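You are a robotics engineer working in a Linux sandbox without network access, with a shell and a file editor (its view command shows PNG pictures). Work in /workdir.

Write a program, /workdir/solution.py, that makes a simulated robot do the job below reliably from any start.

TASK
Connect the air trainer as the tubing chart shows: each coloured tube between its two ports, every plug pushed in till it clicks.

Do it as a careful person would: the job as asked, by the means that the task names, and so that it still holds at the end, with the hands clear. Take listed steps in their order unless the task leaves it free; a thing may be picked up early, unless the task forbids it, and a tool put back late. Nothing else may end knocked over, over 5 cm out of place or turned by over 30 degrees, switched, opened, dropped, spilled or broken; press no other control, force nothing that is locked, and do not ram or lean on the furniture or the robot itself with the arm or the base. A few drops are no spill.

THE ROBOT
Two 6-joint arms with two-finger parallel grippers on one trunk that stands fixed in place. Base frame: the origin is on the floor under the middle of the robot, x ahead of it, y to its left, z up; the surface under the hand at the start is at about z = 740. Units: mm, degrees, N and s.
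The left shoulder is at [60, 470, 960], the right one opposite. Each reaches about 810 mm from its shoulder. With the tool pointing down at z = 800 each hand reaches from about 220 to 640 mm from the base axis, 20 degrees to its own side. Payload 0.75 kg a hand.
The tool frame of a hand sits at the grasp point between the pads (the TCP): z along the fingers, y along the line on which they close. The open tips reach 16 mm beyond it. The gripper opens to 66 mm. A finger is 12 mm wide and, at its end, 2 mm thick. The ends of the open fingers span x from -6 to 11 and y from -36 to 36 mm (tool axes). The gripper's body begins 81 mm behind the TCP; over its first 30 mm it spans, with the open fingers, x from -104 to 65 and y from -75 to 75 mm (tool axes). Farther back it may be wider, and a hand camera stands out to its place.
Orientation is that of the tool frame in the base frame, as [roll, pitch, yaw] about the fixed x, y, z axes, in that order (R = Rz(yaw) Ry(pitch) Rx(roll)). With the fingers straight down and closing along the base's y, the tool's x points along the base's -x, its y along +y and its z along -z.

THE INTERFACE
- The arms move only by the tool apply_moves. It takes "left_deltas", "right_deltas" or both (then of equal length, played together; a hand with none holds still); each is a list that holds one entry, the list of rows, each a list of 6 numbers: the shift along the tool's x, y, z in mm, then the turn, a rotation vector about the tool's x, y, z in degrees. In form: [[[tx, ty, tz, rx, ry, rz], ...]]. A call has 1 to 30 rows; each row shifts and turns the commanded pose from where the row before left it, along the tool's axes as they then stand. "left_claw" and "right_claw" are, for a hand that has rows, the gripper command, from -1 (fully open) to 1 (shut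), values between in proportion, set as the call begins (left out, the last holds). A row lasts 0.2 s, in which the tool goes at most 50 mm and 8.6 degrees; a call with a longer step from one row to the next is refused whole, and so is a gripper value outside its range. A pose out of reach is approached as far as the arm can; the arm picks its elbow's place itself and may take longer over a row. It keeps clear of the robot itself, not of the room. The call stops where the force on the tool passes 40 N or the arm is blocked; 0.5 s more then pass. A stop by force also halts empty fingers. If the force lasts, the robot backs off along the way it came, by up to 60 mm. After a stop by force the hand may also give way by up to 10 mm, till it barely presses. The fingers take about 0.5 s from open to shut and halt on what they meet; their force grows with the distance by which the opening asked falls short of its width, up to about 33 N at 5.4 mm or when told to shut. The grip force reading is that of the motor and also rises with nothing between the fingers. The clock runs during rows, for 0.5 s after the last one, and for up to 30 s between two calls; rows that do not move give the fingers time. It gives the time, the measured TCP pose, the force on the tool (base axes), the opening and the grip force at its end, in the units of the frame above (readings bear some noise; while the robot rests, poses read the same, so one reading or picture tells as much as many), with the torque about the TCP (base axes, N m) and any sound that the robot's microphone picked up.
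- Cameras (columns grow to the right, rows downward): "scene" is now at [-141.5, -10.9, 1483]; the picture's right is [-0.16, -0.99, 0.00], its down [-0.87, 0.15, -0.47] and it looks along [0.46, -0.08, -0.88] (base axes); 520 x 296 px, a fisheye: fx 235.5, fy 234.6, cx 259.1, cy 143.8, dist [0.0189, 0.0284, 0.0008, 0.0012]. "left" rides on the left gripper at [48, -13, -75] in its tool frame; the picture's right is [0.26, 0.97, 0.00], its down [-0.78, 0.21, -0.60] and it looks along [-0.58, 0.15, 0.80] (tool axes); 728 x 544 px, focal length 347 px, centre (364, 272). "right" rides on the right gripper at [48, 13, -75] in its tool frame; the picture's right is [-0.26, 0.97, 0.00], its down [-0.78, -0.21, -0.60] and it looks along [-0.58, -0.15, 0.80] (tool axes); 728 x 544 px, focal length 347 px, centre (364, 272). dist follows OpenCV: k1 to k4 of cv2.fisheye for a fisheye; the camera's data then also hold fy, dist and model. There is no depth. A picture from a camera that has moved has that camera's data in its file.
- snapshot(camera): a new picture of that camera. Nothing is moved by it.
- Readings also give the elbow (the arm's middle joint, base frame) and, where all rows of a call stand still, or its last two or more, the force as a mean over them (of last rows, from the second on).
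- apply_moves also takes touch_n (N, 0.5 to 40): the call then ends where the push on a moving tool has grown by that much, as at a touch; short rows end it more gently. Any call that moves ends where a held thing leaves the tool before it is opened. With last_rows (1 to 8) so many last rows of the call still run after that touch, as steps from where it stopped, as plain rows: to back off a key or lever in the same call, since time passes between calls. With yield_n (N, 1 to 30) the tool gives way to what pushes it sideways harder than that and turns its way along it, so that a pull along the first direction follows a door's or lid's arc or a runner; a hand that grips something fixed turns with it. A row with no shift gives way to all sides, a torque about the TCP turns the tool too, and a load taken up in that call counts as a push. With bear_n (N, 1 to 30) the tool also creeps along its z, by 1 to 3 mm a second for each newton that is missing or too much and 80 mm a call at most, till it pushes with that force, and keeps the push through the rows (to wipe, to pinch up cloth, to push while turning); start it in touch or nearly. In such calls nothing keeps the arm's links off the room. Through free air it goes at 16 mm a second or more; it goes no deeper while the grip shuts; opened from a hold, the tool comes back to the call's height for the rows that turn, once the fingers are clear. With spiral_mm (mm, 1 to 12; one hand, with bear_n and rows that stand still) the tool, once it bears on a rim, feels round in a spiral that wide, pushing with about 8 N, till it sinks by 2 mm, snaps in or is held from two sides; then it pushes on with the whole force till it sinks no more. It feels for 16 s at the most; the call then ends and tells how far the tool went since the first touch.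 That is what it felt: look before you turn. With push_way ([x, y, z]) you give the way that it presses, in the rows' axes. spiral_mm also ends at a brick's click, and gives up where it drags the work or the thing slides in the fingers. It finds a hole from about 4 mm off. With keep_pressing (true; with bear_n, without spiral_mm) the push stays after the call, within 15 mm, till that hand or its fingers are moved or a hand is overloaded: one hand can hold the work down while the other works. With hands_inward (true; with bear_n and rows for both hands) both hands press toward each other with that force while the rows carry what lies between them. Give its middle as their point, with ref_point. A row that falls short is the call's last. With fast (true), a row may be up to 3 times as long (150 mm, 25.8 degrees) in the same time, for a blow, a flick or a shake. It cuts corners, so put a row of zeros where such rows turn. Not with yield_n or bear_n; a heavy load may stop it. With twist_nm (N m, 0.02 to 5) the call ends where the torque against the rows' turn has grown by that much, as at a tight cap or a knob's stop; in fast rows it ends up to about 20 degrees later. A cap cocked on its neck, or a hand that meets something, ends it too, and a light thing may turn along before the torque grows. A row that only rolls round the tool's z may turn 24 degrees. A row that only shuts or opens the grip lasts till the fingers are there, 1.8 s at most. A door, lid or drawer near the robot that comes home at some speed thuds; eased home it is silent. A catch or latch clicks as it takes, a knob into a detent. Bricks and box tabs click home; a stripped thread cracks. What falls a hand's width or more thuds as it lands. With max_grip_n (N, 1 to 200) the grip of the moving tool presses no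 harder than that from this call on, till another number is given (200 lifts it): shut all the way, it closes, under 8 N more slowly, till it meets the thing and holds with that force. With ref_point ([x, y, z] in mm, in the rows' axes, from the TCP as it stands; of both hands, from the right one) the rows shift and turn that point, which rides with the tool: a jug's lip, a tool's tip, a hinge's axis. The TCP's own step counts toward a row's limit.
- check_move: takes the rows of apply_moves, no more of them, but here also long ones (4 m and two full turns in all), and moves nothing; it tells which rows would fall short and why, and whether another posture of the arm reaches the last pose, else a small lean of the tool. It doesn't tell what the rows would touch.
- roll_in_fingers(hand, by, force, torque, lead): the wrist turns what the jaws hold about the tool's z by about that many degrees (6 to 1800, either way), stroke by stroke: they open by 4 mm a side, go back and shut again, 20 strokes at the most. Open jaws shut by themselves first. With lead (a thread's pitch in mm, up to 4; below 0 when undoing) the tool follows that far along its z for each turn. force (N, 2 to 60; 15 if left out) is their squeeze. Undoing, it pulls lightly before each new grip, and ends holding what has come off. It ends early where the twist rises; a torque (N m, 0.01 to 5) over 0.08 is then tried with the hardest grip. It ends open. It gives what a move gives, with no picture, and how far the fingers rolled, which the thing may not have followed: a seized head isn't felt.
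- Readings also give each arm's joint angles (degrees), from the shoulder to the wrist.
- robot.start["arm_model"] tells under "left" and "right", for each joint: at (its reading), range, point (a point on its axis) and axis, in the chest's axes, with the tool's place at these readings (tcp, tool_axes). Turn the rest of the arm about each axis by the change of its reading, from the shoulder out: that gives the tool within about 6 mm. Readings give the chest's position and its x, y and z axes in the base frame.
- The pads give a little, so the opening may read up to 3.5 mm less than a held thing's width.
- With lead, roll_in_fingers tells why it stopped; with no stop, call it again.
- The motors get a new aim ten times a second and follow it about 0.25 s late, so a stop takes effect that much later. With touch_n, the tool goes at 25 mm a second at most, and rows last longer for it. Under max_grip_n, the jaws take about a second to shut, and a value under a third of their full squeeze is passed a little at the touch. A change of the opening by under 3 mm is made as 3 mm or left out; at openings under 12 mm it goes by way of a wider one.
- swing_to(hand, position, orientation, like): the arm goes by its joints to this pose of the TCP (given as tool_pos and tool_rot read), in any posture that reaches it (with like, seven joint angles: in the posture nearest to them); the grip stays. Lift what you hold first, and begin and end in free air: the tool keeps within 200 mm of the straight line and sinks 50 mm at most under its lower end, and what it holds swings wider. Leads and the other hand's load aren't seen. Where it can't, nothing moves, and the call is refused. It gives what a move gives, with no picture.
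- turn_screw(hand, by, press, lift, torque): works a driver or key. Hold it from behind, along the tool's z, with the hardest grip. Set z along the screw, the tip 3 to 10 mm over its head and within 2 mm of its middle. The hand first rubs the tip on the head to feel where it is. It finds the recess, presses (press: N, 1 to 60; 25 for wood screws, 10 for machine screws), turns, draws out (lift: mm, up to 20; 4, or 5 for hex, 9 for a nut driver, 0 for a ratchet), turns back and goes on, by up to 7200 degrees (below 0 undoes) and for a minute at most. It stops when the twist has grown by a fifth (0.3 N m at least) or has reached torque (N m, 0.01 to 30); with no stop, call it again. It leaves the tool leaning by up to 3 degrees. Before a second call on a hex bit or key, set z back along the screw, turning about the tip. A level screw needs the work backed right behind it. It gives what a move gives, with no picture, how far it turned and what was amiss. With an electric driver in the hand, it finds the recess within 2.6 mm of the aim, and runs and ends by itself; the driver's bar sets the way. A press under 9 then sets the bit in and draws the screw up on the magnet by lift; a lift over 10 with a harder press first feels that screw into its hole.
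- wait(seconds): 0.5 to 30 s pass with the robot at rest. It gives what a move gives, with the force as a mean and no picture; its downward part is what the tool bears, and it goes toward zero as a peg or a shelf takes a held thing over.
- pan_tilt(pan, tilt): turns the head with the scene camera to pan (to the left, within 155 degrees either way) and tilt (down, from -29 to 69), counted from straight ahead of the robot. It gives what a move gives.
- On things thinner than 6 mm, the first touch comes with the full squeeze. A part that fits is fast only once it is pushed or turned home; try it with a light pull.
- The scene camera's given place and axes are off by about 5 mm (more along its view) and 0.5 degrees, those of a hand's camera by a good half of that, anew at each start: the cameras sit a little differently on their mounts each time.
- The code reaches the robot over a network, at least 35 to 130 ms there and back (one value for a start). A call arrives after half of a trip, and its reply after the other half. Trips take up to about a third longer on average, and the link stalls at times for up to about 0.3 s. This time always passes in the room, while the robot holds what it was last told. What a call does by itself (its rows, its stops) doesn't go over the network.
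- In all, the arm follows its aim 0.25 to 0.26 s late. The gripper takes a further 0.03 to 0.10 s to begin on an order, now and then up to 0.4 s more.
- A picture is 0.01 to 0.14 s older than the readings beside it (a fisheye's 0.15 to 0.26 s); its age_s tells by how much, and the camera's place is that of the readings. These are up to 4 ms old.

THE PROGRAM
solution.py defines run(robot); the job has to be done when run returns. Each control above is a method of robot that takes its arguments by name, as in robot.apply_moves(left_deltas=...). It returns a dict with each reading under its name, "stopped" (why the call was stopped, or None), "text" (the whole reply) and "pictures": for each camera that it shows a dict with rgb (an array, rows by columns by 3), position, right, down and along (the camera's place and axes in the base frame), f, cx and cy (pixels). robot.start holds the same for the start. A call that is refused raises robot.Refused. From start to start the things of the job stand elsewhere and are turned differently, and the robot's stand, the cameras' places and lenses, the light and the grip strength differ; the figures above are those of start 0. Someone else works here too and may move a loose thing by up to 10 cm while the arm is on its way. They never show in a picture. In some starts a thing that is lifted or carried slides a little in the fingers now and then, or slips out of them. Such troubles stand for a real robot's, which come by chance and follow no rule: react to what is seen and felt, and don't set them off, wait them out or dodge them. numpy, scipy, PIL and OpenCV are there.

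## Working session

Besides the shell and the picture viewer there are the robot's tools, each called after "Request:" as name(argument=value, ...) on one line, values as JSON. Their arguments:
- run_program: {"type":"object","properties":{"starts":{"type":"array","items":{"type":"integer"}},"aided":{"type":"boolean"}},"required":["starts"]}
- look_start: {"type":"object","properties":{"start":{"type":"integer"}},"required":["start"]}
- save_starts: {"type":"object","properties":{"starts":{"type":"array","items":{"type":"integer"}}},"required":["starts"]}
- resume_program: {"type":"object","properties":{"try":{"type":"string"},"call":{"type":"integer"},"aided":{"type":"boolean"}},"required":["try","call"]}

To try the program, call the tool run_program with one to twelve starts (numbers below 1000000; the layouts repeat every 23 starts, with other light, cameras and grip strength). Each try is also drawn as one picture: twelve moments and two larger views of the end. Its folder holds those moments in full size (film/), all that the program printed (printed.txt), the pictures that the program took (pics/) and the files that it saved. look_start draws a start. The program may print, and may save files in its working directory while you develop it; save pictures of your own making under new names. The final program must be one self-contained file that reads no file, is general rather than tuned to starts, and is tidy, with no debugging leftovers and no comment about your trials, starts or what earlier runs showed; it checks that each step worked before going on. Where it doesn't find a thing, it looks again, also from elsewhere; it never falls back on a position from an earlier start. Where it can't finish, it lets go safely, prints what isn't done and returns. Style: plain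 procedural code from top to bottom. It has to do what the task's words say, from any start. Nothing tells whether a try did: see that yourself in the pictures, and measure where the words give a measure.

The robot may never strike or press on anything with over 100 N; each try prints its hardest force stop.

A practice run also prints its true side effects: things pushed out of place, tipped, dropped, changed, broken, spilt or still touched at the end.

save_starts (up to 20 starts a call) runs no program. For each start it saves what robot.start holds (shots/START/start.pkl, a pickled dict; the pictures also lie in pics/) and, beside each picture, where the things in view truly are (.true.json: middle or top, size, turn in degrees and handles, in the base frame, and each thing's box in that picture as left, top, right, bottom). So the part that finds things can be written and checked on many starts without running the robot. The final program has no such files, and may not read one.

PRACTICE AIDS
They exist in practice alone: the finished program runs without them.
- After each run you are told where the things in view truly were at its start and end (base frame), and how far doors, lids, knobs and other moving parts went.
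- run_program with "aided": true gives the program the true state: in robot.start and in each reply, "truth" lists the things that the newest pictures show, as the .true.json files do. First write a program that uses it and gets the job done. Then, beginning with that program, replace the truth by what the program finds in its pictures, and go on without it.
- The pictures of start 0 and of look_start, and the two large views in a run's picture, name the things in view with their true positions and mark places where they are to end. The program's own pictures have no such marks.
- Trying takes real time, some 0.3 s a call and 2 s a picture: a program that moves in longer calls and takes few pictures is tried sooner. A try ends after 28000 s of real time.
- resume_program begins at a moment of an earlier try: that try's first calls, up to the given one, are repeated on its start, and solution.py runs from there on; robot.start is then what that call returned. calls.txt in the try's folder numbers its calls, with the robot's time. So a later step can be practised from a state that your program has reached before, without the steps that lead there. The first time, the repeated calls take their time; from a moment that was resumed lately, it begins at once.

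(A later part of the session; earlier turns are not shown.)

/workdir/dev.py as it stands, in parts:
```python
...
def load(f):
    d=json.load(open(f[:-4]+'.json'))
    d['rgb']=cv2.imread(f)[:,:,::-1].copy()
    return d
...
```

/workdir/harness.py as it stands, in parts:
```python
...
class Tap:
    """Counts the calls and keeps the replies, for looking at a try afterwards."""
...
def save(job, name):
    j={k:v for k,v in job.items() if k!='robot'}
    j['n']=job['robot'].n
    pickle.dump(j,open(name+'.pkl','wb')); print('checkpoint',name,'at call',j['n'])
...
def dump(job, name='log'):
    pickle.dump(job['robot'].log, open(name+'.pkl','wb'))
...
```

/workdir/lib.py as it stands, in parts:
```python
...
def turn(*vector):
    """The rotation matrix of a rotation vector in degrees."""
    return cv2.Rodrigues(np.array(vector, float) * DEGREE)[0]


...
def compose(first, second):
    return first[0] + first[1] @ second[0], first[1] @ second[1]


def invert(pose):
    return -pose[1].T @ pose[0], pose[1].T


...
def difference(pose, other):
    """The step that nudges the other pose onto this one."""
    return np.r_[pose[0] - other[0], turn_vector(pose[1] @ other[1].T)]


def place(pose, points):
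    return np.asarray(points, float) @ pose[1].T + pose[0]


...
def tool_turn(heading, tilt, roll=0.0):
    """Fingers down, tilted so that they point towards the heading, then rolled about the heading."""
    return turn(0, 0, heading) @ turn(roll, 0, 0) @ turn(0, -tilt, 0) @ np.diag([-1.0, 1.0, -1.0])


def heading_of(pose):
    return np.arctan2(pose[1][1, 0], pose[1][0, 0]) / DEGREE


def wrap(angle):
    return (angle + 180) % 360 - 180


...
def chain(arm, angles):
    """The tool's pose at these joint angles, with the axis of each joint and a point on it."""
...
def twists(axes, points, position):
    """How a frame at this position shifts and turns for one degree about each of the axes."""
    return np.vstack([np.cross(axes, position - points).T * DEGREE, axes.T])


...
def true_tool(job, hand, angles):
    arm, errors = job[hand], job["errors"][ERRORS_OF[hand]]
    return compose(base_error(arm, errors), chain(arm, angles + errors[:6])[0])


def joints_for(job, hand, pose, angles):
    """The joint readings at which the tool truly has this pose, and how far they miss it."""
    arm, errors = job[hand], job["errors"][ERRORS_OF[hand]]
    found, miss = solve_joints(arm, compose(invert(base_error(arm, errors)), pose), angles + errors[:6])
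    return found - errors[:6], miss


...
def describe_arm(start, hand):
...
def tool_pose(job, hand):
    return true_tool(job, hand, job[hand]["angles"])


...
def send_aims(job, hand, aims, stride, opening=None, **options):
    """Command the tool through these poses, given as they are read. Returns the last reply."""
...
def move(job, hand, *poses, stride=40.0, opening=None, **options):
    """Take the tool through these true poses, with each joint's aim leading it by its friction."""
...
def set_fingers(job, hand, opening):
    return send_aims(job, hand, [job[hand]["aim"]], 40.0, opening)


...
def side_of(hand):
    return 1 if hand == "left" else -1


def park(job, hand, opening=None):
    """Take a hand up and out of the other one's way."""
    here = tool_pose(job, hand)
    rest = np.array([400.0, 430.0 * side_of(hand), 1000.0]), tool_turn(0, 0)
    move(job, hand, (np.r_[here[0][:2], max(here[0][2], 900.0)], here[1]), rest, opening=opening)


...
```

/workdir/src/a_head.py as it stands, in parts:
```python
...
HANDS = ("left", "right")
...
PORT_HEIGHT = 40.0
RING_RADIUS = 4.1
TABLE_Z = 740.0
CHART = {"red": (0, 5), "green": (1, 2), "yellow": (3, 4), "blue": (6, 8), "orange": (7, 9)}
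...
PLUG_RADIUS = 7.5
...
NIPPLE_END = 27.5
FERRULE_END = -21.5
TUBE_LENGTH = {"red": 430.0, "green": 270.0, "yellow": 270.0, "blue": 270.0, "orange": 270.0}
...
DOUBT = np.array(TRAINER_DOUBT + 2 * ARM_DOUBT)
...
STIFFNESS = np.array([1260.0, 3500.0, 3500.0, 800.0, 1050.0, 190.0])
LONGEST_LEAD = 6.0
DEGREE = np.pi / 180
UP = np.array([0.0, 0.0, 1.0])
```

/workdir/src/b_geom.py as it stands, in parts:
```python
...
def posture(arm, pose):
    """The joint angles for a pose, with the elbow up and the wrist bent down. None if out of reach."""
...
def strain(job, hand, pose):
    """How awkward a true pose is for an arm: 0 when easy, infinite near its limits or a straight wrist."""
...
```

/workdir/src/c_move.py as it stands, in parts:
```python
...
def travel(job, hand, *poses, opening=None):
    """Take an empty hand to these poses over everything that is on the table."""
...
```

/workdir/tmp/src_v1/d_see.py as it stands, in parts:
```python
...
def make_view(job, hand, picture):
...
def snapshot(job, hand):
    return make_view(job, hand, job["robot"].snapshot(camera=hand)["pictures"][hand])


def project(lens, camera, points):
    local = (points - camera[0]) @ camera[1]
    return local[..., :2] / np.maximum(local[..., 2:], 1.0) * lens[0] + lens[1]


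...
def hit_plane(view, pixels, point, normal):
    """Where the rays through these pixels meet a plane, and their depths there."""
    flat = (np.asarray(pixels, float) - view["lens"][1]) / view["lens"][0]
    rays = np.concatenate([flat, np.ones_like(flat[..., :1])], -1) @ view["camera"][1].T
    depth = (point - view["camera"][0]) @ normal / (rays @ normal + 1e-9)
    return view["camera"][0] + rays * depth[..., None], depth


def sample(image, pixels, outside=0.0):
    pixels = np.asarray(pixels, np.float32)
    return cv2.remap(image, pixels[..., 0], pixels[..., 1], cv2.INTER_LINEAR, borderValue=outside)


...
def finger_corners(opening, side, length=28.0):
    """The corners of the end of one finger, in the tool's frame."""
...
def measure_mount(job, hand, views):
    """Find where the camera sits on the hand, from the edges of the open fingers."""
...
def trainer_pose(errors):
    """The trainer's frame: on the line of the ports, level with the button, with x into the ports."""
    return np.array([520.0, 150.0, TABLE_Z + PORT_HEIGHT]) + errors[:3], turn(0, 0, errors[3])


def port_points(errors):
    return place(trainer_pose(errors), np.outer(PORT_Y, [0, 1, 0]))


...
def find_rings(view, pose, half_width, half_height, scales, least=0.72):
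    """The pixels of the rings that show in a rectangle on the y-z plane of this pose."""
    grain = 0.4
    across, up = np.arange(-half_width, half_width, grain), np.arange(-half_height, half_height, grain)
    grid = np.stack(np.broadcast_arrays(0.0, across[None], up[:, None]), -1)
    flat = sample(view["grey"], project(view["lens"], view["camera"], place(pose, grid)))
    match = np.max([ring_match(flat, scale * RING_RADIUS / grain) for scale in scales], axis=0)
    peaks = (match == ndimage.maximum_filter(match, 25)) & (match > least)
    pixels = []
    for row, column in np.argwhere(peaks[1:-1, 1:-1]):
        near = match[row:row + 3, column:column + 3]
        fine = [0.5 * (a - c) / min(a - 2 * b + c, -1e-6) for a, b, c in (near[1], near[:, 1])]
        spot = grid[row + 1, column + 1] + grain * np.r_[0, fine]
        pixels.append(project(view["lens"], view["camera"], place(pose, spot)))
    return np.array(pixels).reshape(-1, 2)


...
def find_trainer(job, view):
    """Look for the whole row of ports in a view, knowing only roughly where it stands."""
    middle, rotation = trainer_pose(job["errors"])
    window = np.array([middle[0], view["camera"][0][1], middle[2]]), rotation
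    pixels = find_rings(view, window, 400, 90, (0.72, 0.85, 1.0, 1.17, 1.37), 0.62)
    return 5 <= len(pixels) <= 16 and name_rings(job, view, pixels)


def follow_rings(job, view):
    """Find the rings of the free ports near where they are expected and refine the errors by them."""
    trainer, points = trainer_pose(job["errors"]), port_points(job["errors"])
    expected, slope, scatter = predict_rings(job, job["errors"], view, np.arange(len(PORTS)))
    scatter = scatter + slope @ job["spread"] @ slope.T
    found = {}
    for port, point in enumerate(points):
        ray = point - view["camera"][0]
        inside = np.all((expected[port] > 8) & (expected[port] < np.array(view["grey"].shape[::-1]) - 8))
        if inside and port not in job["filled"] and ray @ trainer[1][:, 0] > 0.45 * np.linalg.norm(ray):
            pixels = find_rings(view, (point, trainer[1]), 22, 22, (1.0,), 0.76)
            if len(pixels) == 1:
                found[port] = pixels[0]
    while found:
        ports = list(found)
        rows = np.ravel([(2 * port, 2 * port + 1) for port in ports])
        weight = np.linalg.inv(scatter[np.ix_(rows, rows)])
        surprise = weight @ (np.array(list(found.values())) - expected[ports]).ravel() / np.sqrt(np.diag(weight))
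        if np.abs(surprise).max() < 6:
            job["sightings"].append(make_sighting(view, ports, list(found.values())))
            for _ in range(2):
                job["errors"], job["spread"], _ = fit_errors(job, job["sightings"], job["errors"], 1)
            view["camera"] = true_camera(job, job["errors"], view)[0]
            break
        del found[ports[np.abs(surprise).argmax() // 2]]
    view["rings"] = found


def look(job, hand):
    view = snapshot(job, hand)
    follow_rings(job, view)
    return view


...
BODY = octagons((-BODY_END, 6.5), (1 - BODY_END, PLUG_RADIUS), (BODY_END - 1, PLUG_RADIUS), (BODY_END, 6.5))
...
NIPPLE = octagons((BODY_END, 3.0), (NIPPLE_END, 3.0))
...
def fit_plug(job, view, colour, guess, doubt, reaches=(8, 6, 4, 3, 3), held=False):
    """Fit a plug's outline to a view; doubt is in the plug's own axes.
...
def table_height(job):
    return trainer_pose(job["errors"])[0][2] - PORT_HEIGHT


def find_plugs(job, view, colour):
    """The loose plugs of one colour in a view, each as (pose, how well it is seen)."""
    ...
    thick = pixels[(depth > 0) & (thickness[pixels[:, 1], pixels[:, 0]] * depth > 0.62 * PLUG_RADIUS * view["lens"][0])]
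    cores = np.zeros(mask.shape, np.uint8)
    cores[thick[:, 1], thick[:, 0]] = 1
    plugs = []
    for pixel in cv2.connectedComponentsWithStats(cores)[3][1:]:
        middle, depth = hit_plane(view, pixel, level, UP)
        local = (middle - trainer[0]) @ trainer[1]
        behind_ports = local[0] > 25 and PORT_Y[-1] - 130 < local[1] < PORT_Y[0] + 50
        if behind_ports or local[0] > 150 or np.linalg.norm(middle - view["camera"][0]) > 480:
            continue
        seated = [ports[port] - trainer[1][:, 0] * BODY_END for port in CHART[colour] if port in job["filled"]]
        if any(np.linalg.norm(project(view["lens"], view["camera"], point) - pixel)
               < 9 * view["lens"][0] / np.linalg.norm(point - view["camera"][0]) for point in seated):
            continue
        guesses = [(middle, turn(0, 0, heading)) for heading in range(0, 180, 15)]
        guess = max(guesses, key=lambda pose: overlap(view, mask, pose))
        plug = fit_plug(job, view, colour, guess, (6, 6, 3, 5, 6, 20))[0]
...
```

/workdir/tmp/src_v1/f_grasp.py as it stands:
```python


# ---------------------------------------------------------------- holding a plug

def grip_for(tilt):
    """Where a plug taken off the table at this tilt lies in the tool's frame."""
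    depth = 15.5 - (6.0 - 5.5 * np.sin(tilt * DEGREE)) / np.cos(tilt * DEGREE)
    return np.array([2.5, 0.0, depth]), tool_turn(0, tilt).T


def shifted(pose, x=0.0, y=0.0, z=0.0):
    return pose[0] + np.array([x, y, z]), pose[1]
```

```bash
cd /workdir; sed -i 's/^RING_RADIUS = 4.1/RING_RADIUS = 3.75/' src/a_head.py; python3 - <<'E'
s=open('/workdir/src/d_see.py').read()
s=s.replace('''    flat = sample(view["grey"], project(view["lens"], view["camera"], place(pose, grid)))
''','''    flat = cv2.GaussianBlur(sample(view["grey"], project(view["lens"], view["camera"], place(pose, grid))), (0, 0), 0.8)
''')
s=s.replace("(0.72, 0.85, 1.0, 1.17, 1.37), 0.62)","(0.72, 0.85, 1.0, 1.17, 1.37), 0.68)")
s=s.replace("22, 22, (1.0,), 0.76)","22, 22, (1.0,), 0.8)")
s=s.replace('''        if behind_ports or local[0] > 150 or np.linalg.norm(middle - view["camera"][0]) > 480:''','''        if behind_ports or local[0] > 150 or middle[0] < 150 or np.linalg.norm(middle - view["camera"][0]) > 480:''')
open('/workdir/src/d_see.py','w').write(s)
E
cat > src/e_survey.py <<'E'


# ---------------------------------------------------------------- getting to know the place

def get_bearings(job):
    """Measure the cameras' mounts, find the trainer and learn the errors of both arms."""
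    for hand in HANDS:
        side = side_of(hand)
        views = [make_view(job, hand, job["robot"].start["pictures"][hand])]
        for y in (380, 220):
            travel(job, hand, (np.array([370.0, side * y, 900.0]), tool_turn(0, -5)))
            views.append(snapshot(job, hand))
        measure_mount(job, hand, views)
        for x, y, z, tilt, heading in ((330, 130, 880, 45, 0), (380, 90, 860, 45, 0), (300, 60, 900, 50, -10),
                                       (350, 200, 880, 45, -15), (400, 150, 880, 40, -10)):
            travel(job, hand, (np.array([x, 30 + side * y, z], float), tool_turn(side * heading, tilt)), opening=0)
            if find_trainer(job, snapshot(job, hand)):
                break
        else:
            raise RuntimeError("the trainer's ports aren't in sight")
        outer = port_points(job["errors"])[::side][0]
        for share, back, up, tilt, heading in ((0.0, 130, 70, 30, 0), (0.0, 90, 140, 5, -20), (0.4, 70, 50, 22, 10),
                                               (0.7, 150, 130, 10, 15), (0.9, 120, 60, 15, -15)):
            position = np.array([outer[0] - back, 40 * side + share * (outer[1] - 40 * side), outer[2] + up])
            for step in range(8):
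                pose = position + step * np.array([-10, 10 * side, 0]), tool_turn(side * heading, tilt)
                if strain(job, hand, pose) < 6:
                    travel(job, hand, pose, opening=66)
                    look(job, hand)
                    break


def overlook(job, point, height):
    """A picture of this spot on the table from about this height, by the hand that has it easiest."""
    choices = []
    for hand, heading, tilt, share in itertools.product(HANDS, (0, -30, 30), (-12, 0, 12, 24), (1.0, 0.8)):
        rotation = tool_turn(heading, tilt)
        sight = rotation @ [-0.22, 0.0, 1.0]
        camera = np.r_[point[:2], table_height(job)] + sight / sight[2] * height * share
        pose = camera - rotation @ job[hand]["mount"][0], rotation
        cost = strain(job, hand, pose) + abs(heading) / 20 + (tilt + 12) / 18 + 5 * (1 - share) + job[hand]["parked"]
        choices.append((cost, hand, pose))
    cost, hand, pose = min(choices, key=lambda choice: choice[0])
    if cost == np.inf:
        return None
    travel(job, hand, pose, opening=20)
    return look(job, hand)


def note_view(job, view):
    """Keep where a view shows loose plugs, and the cells of the table in which it shows tubes."""
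    for colour in CHART:
        if any(port not in job["filled"] for port in CHART[colour]):
            for plug, quality in find_plugs(job, view, colour):
                near = [each for each in job["plugs"][colour] if np.linalg.norm(each[0][0] - plug[0]) < 14]
                if all(quality > each[1] for each in near):
                    others = [each for each in job["plugs"][colour] if not any(each is other for other in near)]
                    job["plugs"][colour] = others + [(plug, quality)]


def find_loose(job, colour):
    """Look over the table, first where they were last, till the loose plugs of a tube are clearly seen."""
    wanted = sum(port not in job["filled"] for port in CHART[colour])
    front = trainer_pose(job["errors"])[0][0]
    hints = [plug[0] for plug, _ in job["plugs"][colour]] + job["hints"][colour]
    middle = np.mean(hints, axis=0) if hints else port_points(job["errors"])[list(CHART[colour])].mean(axis=0)
    spots = [np.array([x, y, 0.0]) for x in np.arange(front - 70, 200, -95) for y in (-520, -320, -110, 110, 320, 520)]
    spots.sort(key=lambda spot: np.linalg.norm((spot - middle)[:2] * [1.5, 1]))
    job["plugs"][colour], job["hints"][colour], doubted = [], [], []
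    for spot in hints[:3] + spots:
        height = 320.0
        while spot is not None:
            view = overlook(job, spot, height)
            if view is not None:
                note_view(job, view)
            clear = [plug for plug, quality in sorted(job["plugs"][colour], key=lambda each: -each[1]) if quality > 0.6]
            if len(clear) >= wanted:
                return clear[:wanted]
            spot, height = next((plug[0] for plug, quality in job["plugs"][colour] if quality <= 0.6 and all(
                np.linalg.norm(plug[0] - other) > 20 for other in doubted)), None), 230.0
            doubted += [] if spot is None else [spot]
    return [plug for plug, _ in sorted(job["plugs"][colour], key=lambda each: -each[1])][:wanted]


def new_job(robot):
    job = {"robot": robot, "errors": np.zeros(len(DOUBT)), "spread": np.diag(DOUBT ** 2), "sightings": [],
           "filled": set(), "plugs": {colour: [] for colour in CHART}, "hints": {colour: [] for colour in CHART}}
    for hand in HANDS:
        job[hand] = describe_arm(robot.start, hand)
    return job
E
git init -q . 2>/dev/null; rm src/f_grasp.py
cat > src/f_plan.py <<'E'


# ---------------------------------------------------------------- choosing what to do

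def grip_for(tilt, flip=0):
    """Where a plug taken off the table at this tilt lies in the tool's frame."""
    depth = 15.5 - (6.2 - 5.5 * abs(np.sin(tilt * DEGREE))) / np.cos(tilt * DEGREE)
    return np.array([2.5, 0.0, depth]), tool_turn(flip, tilt).T


def level(plug):
    return plug[0], turn(0, 0, heading_of(plug))


def at_port(job, port, depth, roll):
    """A plug's pose on a port's axis, with its tip so deep in the port."""
    rotation = trainer_pose(job["errors"])[1]
    return port_points(job["errors"])[port] + rotation[:, 0] * (depth - NIPPLE_END), rotation @ turn(roll, 0, 0)


def hand_points():
    """Points on the surface of the half-open fingers and the gripper's body."""
    fingers = [(x, y * (14 + 0.6 * back), 15.5 - back) for back in range(0, 97, 12) for y in (-1, -0.5, 0.5, 1)
               for x in (-1.9 - 0.35 * back, 8 + 0.28 * back)]
    return np.array(fingers + [(x, y, -81) for x in np.linspace(-104, 65, 8) for y in np.linspace(-75, 75, 7)])


HAND_POINTS = hand_points()


def hits_trainer(job, tool):
    """Whether the hand would touch the trainer's plate, its blocks or what stands on them."""
    x, y, z = place(compose(invert(trainer_pose(job["errors"])), tool), HAND_POINTS).T
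    inside = (x > -6) & (z < -28) | (x > -2) & (z < 12) | (x > 6) & (z < 40) | (x > 18) & (z < 70)
    return np.any(inside & (y > -540) & (y < 215))


def holding_cost(job, hand, plug, grip):
    tool = compose(plug, invert(grip))
    cost = strain(job, hand, tool)
    if cost == np.inf or hits_trainer(job, tool):
        return np.inf
    return cost + 0.3 * strain(job, hand, shifted(tool, z=60))


def turns_well(job, hand, plug, goal, grip, side):
    """Whether the wrist turns the plug the way round that leaves no loop in its tube."""
    spins = []
    for pose in (plug, goal):
        tool = compose(pose, invert(grip))
        x, y, _ = tool[0] - 200 * tool[1][:, 2] - job[hand]["chest"] - job[hand]["points"][1]
        swing = np.arctan2(y, x) / DEGREE
        spins.append(swing + wrap(heading_of(tool) + 180 - swing))
    start = wrap(heading_of(plug) - 60 * side) + 60 * side
    return abs(spins[1] - spins[0] - (heading_of(goal) - start)) < 120


def best_roll(job, hand, port, grip):
    """The cost of pushing a plug held like this into a port, and the best roll about its axis for that."""
    tilt = np.arcsin(grip[1][2, 0]) / DEGREE
    if grip[1][0, 0] > 0 or not 8 < tilt < 35:
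        return np.inf, 0
    costs = [(holding_cost(job, hand, at_port(job, port, 14, roll), grip)
              + 0.3 * strain(job, hand, compose(at_port(job, port, -50, roll), invert(grip))) + (roll / 14) ** 2, roll)
             for roll in (0, 10, -10, 20, -20)]
    cost, roll = min(costs)
    return cost + ((tilt - 21) / 8) ** 2, roll


def side_of_port(colour, port):
    return 1 if port == CHART[colour][0] else -1


def direct_ways(job, colour, plug, port, rolls):
    """The ways, each as (cost, hand, grip), to take a plug from the table straight to its port."""
    ways = []
    for (hand, tilt), cost in rolls.items():
        grip = grip_for(tilt)
        if cost < np.inf and turns_well(job, hand, plug, at_port(job, port, 0, 0), grip, side_of_port(colour, port)):
            ways.append((cost + holding_cost(job, hand, plug, grip), hand, grip))
    return [way for way in ways if way[0] < np.inf]


def port_costs(job, port):
    return {(hand, tilt): best_roll(job, hand, port, grip_for(tilt))[0] for hand in HANDS for tilt in (13, 21, 28)}


def resting_places(job, colour, port):
    """Places to lay a plug down on its way to a port, each with the cost of going on from there."""
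    rolls, front = port_costs(job, port), trainer_pose(job["errors"])[0][0]
    fixed = [at_port(job, other, -10, 0)[0] for other in CHART[colour] if other in job["filled"]]
    others = [plug[0] for other in CHART if other != colour for plug, _ in job["plugs"][other]]
    target = at_port(job, port, -130, 0)[0]
    places = []
    for x, y, heading in itertools.product(np.arange(front - 110, 285, -35), np.arange(-350, 351, 35), (0, 35, -35)):
        plug = np.array([x, y, table_height(job) + PLUG_RADIUS]), turn(0, 0, heading)
        if (abs(y) > 110 and abs(y - target[1]) > 60
                or any(np.linalg.norm(place(plug, [FERRULE_END, 0, 0]) - end) > TUBE_LENGTH[colour] - 50 for end in fixed)):
            continue
        onward = min([way[0] for way in direct_ways(job, colour, plug, port, rolls)], default=np.inf)
        if onward < np.inf:
            crowd = sum(max(0.0, 1 - np.linalg.norm(plug[0] - other) / 70) for other in others)
            places.append((onward + 20 * crowd + abs(heading) / 25 + max(x - front + 200, 0) / 25, plug))
    return sorted(places, key=lambda each: each[0])


def best_place(job, hand, plug, grip, places, side):
    """The cheapest of the resting places for a plug held like this, with its cost."""
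    best = np.inf, None
    for onward, goal in places:
        if onward < best[0] and np.linalg.norm(difference(goal, level(plug))[[0, 1, 5]]) > 25:
            cost = onward + holding_cost(job, hand, goal, grip) + np.linalg.norm(goal[0] - plug[0]) / 150
            if cost < best[0] and turns_well(job, hand, plug, goal, grip, side):
                best = cost, goal
    return best


def choose_pick(job, colour, plugs):
    """Which plug to take next, for which port, with which hand and grip. None if there is no way."""
    ports = [port for port in CHART[colour] if port not in job["filled"]]
    plugs = sorted((level(plug) for plug in plugs), key=lambda plug: -plug[0][1])
    pairs = list(zip(plugs, ports) if len(plugs) == len(ports) else itertools.product(plugs, ports))
    picks = []
    for plug, port in pairs:
        length = np.linalg.norm(port_points(job["errors"])[port] - plug[0])
        picks += [(cost + length / 40, plug, port, hand, grip)
                  for cost, hand, grip in direct_ways(job, colour, plug, port, port_costs(job, port))]
    for plug, port in [] if picks else pairs:
        places = resting_places(job, colour, port)
        for hand, tilt, flip in itertools.product(HANDS, (28, 18, 5, -8), (0, 180)):
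            grip = grip_for(tilt, flip)
            cost = holding_cost(job, hand, plug, grip) + flip / 60 + abs(tilt - 15) / 15
            if cost < np.inf:
                cost += best_place(job, hand, plug, grip, places, side_of_port(colour, port))[0]
                picks.append((cost, plug, port, hand, grip))
    cost, *pick = min(picks, key=lambda each: each[0], default=[np.inf])
    return pick if cost < np.inf else None
E
cat > src/g_act.py <<'E'


# ---------------------------------------------------------------- handling a plug

def holds_plug(job, hand):
    return 12.0 < job[hand]["opening"] < 16.8


def measure_grip(job, hand, colour, view, grip):
    """Where the plug lies in the fingers, which may have let it slide. None if it isn't seen there."""
    tool = true_tool(job, hand, view["angles"])
    best = 0.0, None
    for pitch, along in ((0, 0), (0, 6), (0, -6), (20, 0), (-20, 0), (40, 0), (-40, 0)):
        plug = compose(compose(tool, grip), (np.array([along, 0.0, 0.0]), turn(0, pitch, 0)))
        plug, match, _ = fit_plug(job, view, colour, plug, (5, 0.5, 4, 3, 10, 1.5), (14, 10, 6, 4, 3, 3), held=True)
        best = max(best, (match, compose(invert(tool), plug)), key=lambda each: each[0])
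        if match > 0.8:
            break
    return best[1] if best[0] > 0.6 else None


def pick_up(job, hand, colour, plug, grip):
    """Take a plug off the table. Returns where it lies in the fingers, or None if it isn't held."""
    for _ in range(3):
        tool = compose(plug, invert(grip))
        if holding_cost(job, hand, plug, grip) == np.inf:
            return None
        travel(job, hand, shifted(tool, z=90), shifted(tool, z=48), opening=26)
        view = look(job, hand)
        seen = [each for each, _ in find_plugs(job, view, colour)]
        fitted, match, _ = fit_plug(job, view, colour, plug, (6, 6, 3, 5, 6, 10), (12, 8, 6, 4, 3, 3))
        seen += [fitted] if match > 0.6 else []
        if not seen:
            return None
        found = level(min(seen, key=lambda each: np.linalg.norm(each[0] - plug[0])))
        change, plug = difference(found, plug), found
        print('   pick', hand, plug[0], round(heading_of(plug)), 'change', change, 'match %.2f' % match)  # DEBUG
        if np.linalg.norm(change[:2]) < 8 and abs(change[5]) < 10:
            break
        if np.linalg.norm(change[:2]) > 25 or abs(change[5]) > 30:
            return None
    plug[0][2] = np.clip(plug[0][2], table_height(job) + PLUG_RADIUS, table_height(job) + 16)
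    tool = compose(plug, invert(grip))
    move(job, hand, shifted(tool, z=30), shifted(tool, z=18), stride=15.0)
    for height in (7, 1, 0, 0):
        move(job, hand, shifted(tool, z=height), stride=10.0, free=height > 0)
        miss = difference(tool_pose(job, hand), tool)
        if height < 2 and miss[2] < 1.0 and np.linalg.norm(miss[:2]) < 2.5:
            break
    set_fingers(job, hand, 0)
    print('   shut', job[hand]["opening"], 'miss', miss)  # DEBUG
    if holds_plug(job, hand):
        move(job, hand, shifted(tool, z=25), stride=12.0)
        view = look(job, hand)
        held = measure_grip(job, hand, colour, view, grip) if holds_plug(job, hand) else None
        if held is not None:
            print('   grip', difference(compose(invert(grip), held), (np.zeros(3), np.eye(3))))  # DEBUG
            return held
        move(job, hand, shifted(tool, z=2), stride=12.0, free=False)
    let_go(job, hand)
    return None


def let_go(job, hand):
    """Open the fingers a little and draw them away."""
    set_fingers(job, hand, max(job[hand]["opening"], 14) + 11)
    tool = tool_pose(job, hand)
    move(job, hand, shifted(tool, *(15 * UP - 15 * tool[1][:, 2] * [1, 1, 0])), shifted(tool, *(45 * UP - 25 * tool[1][:, 2] * [1, 1, 0])), stride=15.0)


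def carry(job, hand, goal, grip):
    """Carry the held plug low over the table to a pose, keeping back from the ports on a long way."""
    start = compose(tool_pose(job, hand), grip)
    height, lane = table_height(job) + 62, max(trainer_pose(job["errors"])[0][0] - 200, 290)
    first, last = (joints_for(job, hand, compose((np.r_[pose[0][:2], height], pose[1]), invert(grip)))
                   for pose in (start, goal))
    length = np.linalg.norm(goal[0] - start[0])
    poses = []
    for share in np.linspace(0, 1, 3 + int(length / 50) + int(np.abs(last - first).max() / 25)):
        rotation = compose(true_tool(job, hand, first + share * (last - first)), grip)[1]
        x, y, _ = start[0] + share * (goal[0] - start[0])
        x -= max(x - lane, 0) * min(1.0, 4 * share, 4 * (1 - share)) * np.clip((length - 120) / 120, 0, 1)
        pose = compose((np.array([x, y, height]), rotation), invert(grip))
        if strain(job, hand, pose) < np.inf:
            poses.append(pose)
    for first in range(0, len(poses), 3):
        if not move(job, hand, *poses[first:first + 3], stride=20.0) or not holds_plug(job, hand):
            return False
        print('   carry', poses[first:first + 3][-1][0], job[hand]["force"])  # DEBUG
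    return True


def put_down(job, hand, goal, grip):
    """Lower the held plug till it or a finger is just over the table, and let go."""
    tool = compose(goal, invert(grip))
    lowest = min(place(goal, np.vstack([BODY, NIPPLE]))[:, 2].min(), place(tool, finger_corners(15, 1))[:, 2].min())
    tool = shifted(tool, z=table_height(job) + 1 - lowest)
    move(job, hand, shifted(tool, z=10), stride=15.0)
    move(job, hand, tool, stride=8.0, free=False)
    let_go(job, hand)


def tip_offset(job, hand, port, grip):
    """How deep the held plug's tip is in a port, and how far it is off the port's axis."""
    tip = place(compose(tool_pose(job, hand), grip), [NIPPLE_END, 0, 0])
    return (tip - port_points(job["errors"])[port]) @ trainer_pose(job["errors"])[1]


def find_mouth(job, hand, colour, port, grip, roll):
    """Line the plug up by sight and slide its tip into the port.

    Returns the grip, with the last sighting's error taken into it, and whether the tip is in."""
    rotation = trainer_pose(job["errors"])[1]
    for depth in (-26, -15):
        move(job, hand, compose(at_port(job, port, depth, roll), invert(grip)), stride=12.0)
        view = look(job, hand)
        seen = measure_grip(job, hand, colour, view, grip) if holds_plug(job, hand) else None
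        if seen is None or best_roll(job, hand, port, seen)[0] == np.inf:
            return None, False
        print('   line', depth, port in view["rings"], 'grip change', difference(compose(invert(grip), seen), (np.zeros(3), np.eye(3))), 'tip', tip_offset(job, hand, port, seen))  # DEBUG
        grip = seen
    if port in view["rings"]:
        point = port_points(job["errors"])[port]
        ring = hit_plane(view, view["rings"][port], point, rotation[:, 0])[0]
        grip = grip[0] + (point - ring) @ tool_pose(job, hand)[1], grip[1]
        print('   ring', ring - point)  # DEBUG
    trim = np.zeros(3)
    for depth in (-9, -5, -2, 1, 3, 4, 4, 4, 4):
        goal = shifted(at_port(job, port, depth, roll), *rotation @ trim)
        if not move(job, hand, compose(goal, invert(grip)), stride=8.0, free=depth < -3):
            break
        offset = tip_offset(job, hand, port, grip)
        print('   near', depth, offset, job[hand]["force"])  # DEBUG
        if offset[0] > 2.2:
            return grip, True
        if depth > 0:
            trim[1:] = np.clip(trim[1:] - 0.8 * offset[1:], -4, 4)
    return grip, False


def push_home(job, hand, port, grip, roll):
    """Push straight along the port's axis, harder by steps and rocking a little if it binds, till it clicks."""
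    arm, way = job[hand], trainer_pose(job["errors"])[1][:, 0]
    rocking = [(0, 0)] + [(size * pitch, size * yaw) for size in (1.5, 3.0, 4.5)
                          for pitch, yaw in ((1, 0), (-1, 0), (0, 0.6), (0, -0.6))]
    force, trim, lean, stalls, clicked = 0.0, np.zeros(6), np.zeros(2), 0, False
    depth = tip_offset(job, hand, port, grip)[0]
    for _ in range(30):
        force = min(force + 4, 22.0 if depth > 6 else 10.0)
        rock = lean + rocking[stalls]
        mouth = at_port(job, port, NIPPLE_END, 0)
        plug = compose(compose(mouth, (np.zeros(3), turn(0, *rock))), compose(invert(mouth), at_port(job, port, depth + 1, roll)))
        angles = joints_for(job, hand, compose(plug, invert(grip)))
        tool, axes, points = chain(arm, angles)
        give = twists(axes, points, place(tool, grip[0]))[:3].T / DEGREE / STIFFNESS[:, None]
        lead = give @ way * force
        lead += give[:, 1] * (np.clip(lead[0], -LONGEST_LEAD, LONGEST_LEAD) - lead[0]) / give[0, 1]
        reply = send_aims(job, hand, [angles + trim + lead] * 2, stride=10.0)
        clicked = "snap" in str(reply.get("heard", "")) or "click" in str(reply.get("heard", ""))
        offset = tip_offset(job, hand, port, grip)
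        print('   push', force, rock, offset, arm["force"], difference(compose(tool_pose(job, hand), grip), plug)[3:], reply.get("heard"))  # DEBUG
        if clicked or reply["stopped"] or not holds_plug(job, hand) or offset[0] > 18 or np.linalg.norm(offset[1:]) > 4:
            break
        reached = joints_for(job, hand, compose(shifted(plug, *way * (offset[0] - depth - 1)), invert(grip)))
        trim = np.clip(trim + 0.4 * (reached - arm["angles"]), -1, 1)
        if offset[0] > depth + 0.6:
            lean, stalls = rock, 0
        elif force >= (18 if depth > 6 else 10):
            stalls += 1
        if stalls == len(rocking):
            break
        depth = offset[0]
    send_aims(job, hand, [arm["angles"]], stride=20.0)
    return clicked


def plug_in(job, hand, colour, port, grip):
    """Take the held plug to its port and push it home. Tells whether it clicked; the hand ends empty."""
    roll = best_roll(job, hand, port, grip)[1]
    if carry(job, hand, at_port(job, port, -55, roll), grip):
        for _ in range(3):
            move(job, hand, compose(at_port(job, port, -40, roll), invert(grip)), stride=15.0)
            seen, entered = find_mouth(job, hand, colour, port, grip, roll)
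            if seen is None:
                break
            grip = seen
            if entered and push_home(job, hand, port, grip, roll):
                let_go(job, hand)
                return True
            move(job, hand, shifted(tool_pose(job, hand), x=-25), stride=8.0, free=False)
    set_aside(job, hand, colour, grip)
    return False


def set_aside(job, hand, colour, grip):
    """Lay down whatever is in the fingers near where it is, clear of the ports."""
    plug = compose(tool_pose(job, hand), grip)
    job["hints"][colour].append(plug[0])
    if job[hand]["opening"] > 2:
        goal = shifted(plug, x=min(0.0, trainer_pose(job["errors"])[0][0] - 100 - plug[0][0]))
        move(job, hand, compose(goal, invert(grip)), stride=15.0)
        put_down(job, hand, goal, grip)


# ---------------------------------------------------------------- the job

def advance(job, colour):
    """Take one loose plug of a tube to its port, or to a place from which it can get there."""
    plugs = find_loose(job, colour)
    pick = choose_pick(job, colour, plugs)
    print(colour, 'call', job["robot"].n, [(p[0].round(), round(heading_of(p))) for p in plugs], pick and (pick[0][0].round(), pick[1], pick[2], round(np.arcsin(pick[3][1][2, 0]) / DEGREE)))  # DEBUG
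    if pick is None:
        return False
    plug, port, hand, nominal = pick
    grip = pick_up(job, hand, colour, plug, nominal)
    if grip is None:
        return True
    job["plugs"][colour] = [each for each in job["plugs"][colour] if np.linalg.norm(each[0][0] - plug[0]) > 5]
    side = side_of_port(colour, port)
    if best_roll(job, hand, port, grip)[0] < np.inf and turns_well(job, hand, plug, at_port(job, port, 0, 0), grip, side):
        if plug_in(job, hand, colour, port, grip):
            job["filled"].add(port)
    else:
        goal = best_place(job, hand, plug, nominal, resting_places(job, colour, port), side)[1]
        print('   relay to', goal and (goal[0], heading_of(goal)))  # DEBUG
        if goal is not None and carry(job, hand, goal, nominal):
            put_down(job, hand, compose(goal, compose(invert(nominal), grip)), grip)
            job["hints"][colour].append(goal[0])
        else:
            set_aside(job, hand, colour, grip)
    ends = job["hints"][colour] + [port_points(job["errors"])[each] for each in CHART[colour] if each in job["filled"]]
    for index, (other, quality) in enumerate(job["plugs"][colour]):
        for end in ends:
            gap = (end - other[0]) * [1, 1, 0]
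            other = shifted(other, *gap * max(0.0, 1 - (TUBE_LENGTH[colour] + 30) / np.linalg.norm(gap)))
        job["plugs"][colour][index] = other, quality
    return True
E
cat > solution.py <<'E'
import sys
sys.path.insert(0, '/workdir')
from lib import *
from harness import *
def run(robot):
    job = new_job(Tap(robot))
    try:
        get_bearings(job)
        print('trainer', trainer_pose(job['errors'])[0], job['errors'][3])
        for colour in ('green','red','orange','yellow','blue'):
            for k in range(8):
                if all(p in job['filled'] for p in CHART[colour]): break
                save(job, 'c%d'%job['robot'].n)
                if not advance(job, colour): break
        for h in HANDS: park(job, h)
        robot.snapshot(camera='scene')
    finally:
        print('FILLED', sorted(job['filled'])); dump(job)
E
./build.sh; python3 - <<'E'
import sys; sys.path.insert(0,'/workdir')
from lib import *; from harness import *
import time
LAY=pickle.load(open('tmp/lay.pkl','rb'))
class R: start=pickle.load(open('shots/0/start.pkl','rb'))
job=new_job(R)
for h in HANDS:
    a=job[h]; print(a['angles'], posture(a,chain(a,a['angles'])[0]))
for s in (0,3,18,21):
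    L=LAY[s]; job['errors'][:2]=np.array(L['port'])-[520,150]
    for c in CHART:
        pl=[(np.array(p,float),turn(0,0,hd)) for p,hd in L['plugs'][c]]
        t=time.time(); pick=choose_pick(job,c,pl)
        if pick: print(s,c,pick[0][0],pick[1],pick[2],round(np.arcsin(pick[3][1][2, 0]) / DEGREE), best_roll(job,pick[2],pick[1],pick[3]), '%.2f s'%(time.time()-t))
        else: print(s,c,None,len(pl))
E
```

```text
[52.2 18.6 77.9 -0.  84.7 52. ] [52.2 18.6 77.9 -0.1 84.7 52. ]
[50.1  6.5 81.7  0.1 93.  49.8] [50.1  6.5 81.7  0.1 93.  49.9]
0 red [412. -94. 747.] 5 right 21 (np.float64(0.0), 0) 0.02 s
0 green [474. 191. 747.] 1 left 21 (np.float64(0.0), 0) 0.01 s
0 yellow [ 344. -279.  748.] 4 right 21 (np.float64(0.4645348041925505), 0) 0.02 s
0 blue [382. 251. 747.] 8 left 5 (inf, 0) 0.22 s
0 orange [ 405. -149.  747.] 7 right 13 (np.float64(1.0000000000000004), 0) 0.02 s
3 red [449.  -6. 747.] 5 right 21 (np.float64(0.5102040816326531), 10) 0.01 s
3 green [466. 184. 747.] 1 left 21 (np.float64(0.0), 0) 0.01 s
3 yellow [ 401. -358.  747.] 4 right 13 (np.float64(4.990731121114276), 20) 0.01 s
3 blue [373. 223. 747.] 8 left 18 (np.float64(inf), -20) 0.30 s
3 orange [ 509. -237.  747.] 7 right 21 (np.float64(0.0), 0) 0.02 s
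18 red [373.  33. 747.] 5 left 21 (np.float64(0.0), 0) 0.02 s
18 green [478. 306. 748.] 1 left 13 (np.float64(1.0000000000000004), 0) 0.01 s
18 yellow [328. -73. 747.] 3 left 21 (np.float64(0.0), 0) 0.01 s
18 blue [405. 442. 747.] 6 left 13 (np.float64(3.0408163265306127), -20) 0.01 s
18 orange [406. -56. 747.] 7 right 21 (np.float64(0.5102040816326531), 10) 0.01 s
21 red [395. 114. 747.] 5 left 21 (np.float64(0.0), 0) 0.01 s
21 green [368. 296. 747.] 2 left 21 (np.float64(0.1671708780203582), 0) 0.01 s
21 yellow None 0
21 blue [419. 490. 747.] 6 left 13 (np.float64(1.4428028859476603), 0) 0.02 s
21 orange [459.  34. 747.] 7 left 21 (np.float64(0.5167960446800514), -10) 0.01 s
```

Request:
run_program(starts=[0])

```text
start 0: the program ran to its end; ended at 888 s after 884 calls; force stops 0; side effects: none; picture: runs/019_start0/film.png
truly, at the start (base frame, mm): red link tube middle [329.0, 30.0, 743.0]; red tube plug middle [478.0, 41.0, 747.0], turned -116.0 degrees; red tube plug middle [412.0, -94.0, 747.0], turned -116.0 degrees; green link tube middle [380.0, 177.0, 743.0]; green tube plug middle [474.0, 191.0, 747.0], turned -103.0 degrees; green tube plug middle [459.0, 124.0, 747.0], turned -102.0 degrees; yellow link tube middle [259.0, -236.0, 745.0]; yellow tube plug middle [351.0, -213.0, 748.0], turned -97.0 degrees; yellow tube plug middle [344.0, -279.0, 748.0], turned -96.0 degrees; blue link tube middle [309.0, 319.0, 743.0]; blue tube plug middle [409.0, 313.0, 747.0], turned -113.0 degrees; blue tube plug middle [382.0, 251.0, 747.0], turned -113.0 degrees; orange link tube middle [326.0, -229.0, 743.0]; orange tube plug middle [405.0, -149.0, 747.0], turned -62.0 degrees; orange tube plug middle [436.0, -209.0, 747.0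], turned -62.0 degrees; start valve button middle [567.0, 63.0, 830.0], slid to -0.0 (shut 0.0, open 5.0)
truly, at the end (base frame, mm): red link tube middle [403.0, 66.0, 756.0]; green link tube middle [422.0, 128.0, 766.0]; green tube plug middle [509.0, 88.0, 780.0], turned -90.0 degrees; yellow link tube middle [432.0, -2.0, 767.0]; yellow tube plug middle [509.0, 37.0, 780.0], turned -90.0 degrees; blue link tube middle [419.0, -190.0, 765.0]; blue tube plug middle [509.0, -133.0, 780.0], turned -90.0 degrees; blue tube plug middle [509.0, -247.0, 780.0], turned -90.0 degrees; orange link tube middle [412.0, -263.0, 761.0]; orange tube plug middle [509.0, -179.0, 780.0], turned -89.0 degrees; orange tube plug middle [509.0, -353.0, 780.0], turned -91.0 degrees
truly, parts that move: start valve button slides from 0 (shut) to 5 (open) mm: -0 at the start, -0 to -0 on the way, -0 at the end
1] tip [-15.9  -0.8   0.5]
   ring [ 0.   0.1 -0. ]
   near -9 [-9.2 -0.8 -0.1] [-2.9 -2.8  1.7]
   near -5 [-5.5  0.1  0.1] [-3.2 -2.5  1.4]
   near -2 [-1.2  0.3  0.3] [-3.8 -3.   0.6]
   near 1 [-0.2  0.2 -0.6] [-5.5 -4.4  2.8]
   near 3 [ 0.   0.4 -0.5] [-6.4 -5.1  2.3]
   near 4 [-0.   0.5 -0.7] [-7.8 -5.5  4.7]
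   near 4 [-0.   0.4 -0.6] [-7.6 -4.6  3.6]
   near 4 [0.9 0.1 0. ] [-5.7 -2.   0.1]
   near 4 [1.1 0.1 0.1] [-3.4 -0.9  0.3]
   line -26 True grip change [ 0.1  0.1 -0.1  0.2 -0.   0. ] tip [-24.6  -1.3   1.1]
   line -15 True grip change [-0.2  0.1  0.2  0.2  0.4  0. ] tip [-16.5   1.1   0.5]
   ring [0.  0.1 0.2]
   near -9 [-9.5 -0.6  0.4] [-3.2 -3.1  1.6]
   near -5 [-6.1  0.4 -0.4] [-3.2 -2.1  0. ]
   near -2 [-1.9 -0.5  0.2] [-3.9 -3.7  1.1]
   near 1 [ 0.3 -0.3 -0.3] [-4.4 -3.7  0.8]
   near 3 [ 0.6  0.1 -0.4] [-8.5 -4.5  2.8]
   near 4 [ 0.7  0.  -0.5] [-8.9 -5.3  4.2]
   near 4 [ 0.7  0.1 -0.4] [-8.9 -5.2  3.9]
   near 4 [ 0.8  0.2 -0.4] [-10.3  -5.3   4. ]
   near 4 [ 0.9  0.3 -0.3] [-3.1 -0.4  0.5]
checkpoint c846 at call 846
blue call 849 [(array([ 423., -134.,  747.]), 42)] (array([ 423., -134.,  747.]), 6, 'right', 13)
   pick right [ 423.6 -133.6  747.7] 42 change [ 0.3 -0.   0.9  0.   0.  -0.2] match 1.00
   shut 13.9 miss [-1.2 -0.2 -0.  -0.1  0.4  0. ]
   grip [ 1.3  0.2  1.1  0.2  0.9 -0.2]
   carry [ 427.9 -135.   811.4] [-3.3 -3.7  0.1]
   carry [ 434.1 -135.4  811.3] [-3.5 -3.1  0.7]
   line -26 True grip change [-0.4  0.   0.3 -0.4  0.9 -0.5] tip [-27.6   0.1  -1.8]
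   line -15 True grip change [-0.2  0.1  0.1 -0.   0.4  0.4] tip [-14.7   1.4  -1.1]
   ring [0.  0.1 0.1]
   near -9 [-9.5 -0.8 -0.4] [-4.4 -3.1  0.3]
   near -5 [-6.3 -0.4 -0.8] [-5.5 -3.2  0.6]
   near -2 [-3.4 -0.5 -0.9] [-5.  -3.6  0.7]
   near 1 [-0.5 -0.4 -1.3] [-4.2 -3.3  1.1]
   near 3 [1.  0.6 0.2] [-5.3 -4.1  1.4]
   near 4 [ 2.   0.1 -0.2] [-4.  -2.1  1.3]
   near 4 [ 2.6 -0.1 -0.2] [-3.9 -2.   0.8]
   push 4.0 [0. 0.] [ 3.3 -0.1 -0.2] [-3.3  0.1 -0.3] [0.2 0.2 0. ] None
   push 8.0 [0. 0.] [ 4.8 -0.1 -0.3] [-11.1  -2.9  -1. ] [ 0.3  0.1 -0.1] None
   push 10.0 [0. 0.] [ 7.5 -0.2 -0.2] [-10.3  -0.4  -2.6] [ 0.6 -0.3  0. ] None
   push 14.0 [0. 0.] [ 8.6 -0.3 -0.5] [-19.1  -3.9  -2. ] [ 0.   0.1 -0.1] None
   push 18.0 [0. 0.] [ 8.9 -0.2 -0.6] [-22.5  -4.    0.4] [0.  0.1 0.1] None
  [call 878 apply_moves] None {'heard': 'snap'}
   push 22.0 [1.5 0. ] [15.1 -0.2  0.5] [-22.6  -1.2  -4.7] [ 0.6 -1.2  0.4] snap
FILLED [0, 1, 2, 3, 4, 5, 6, 7, 8, 9]
```

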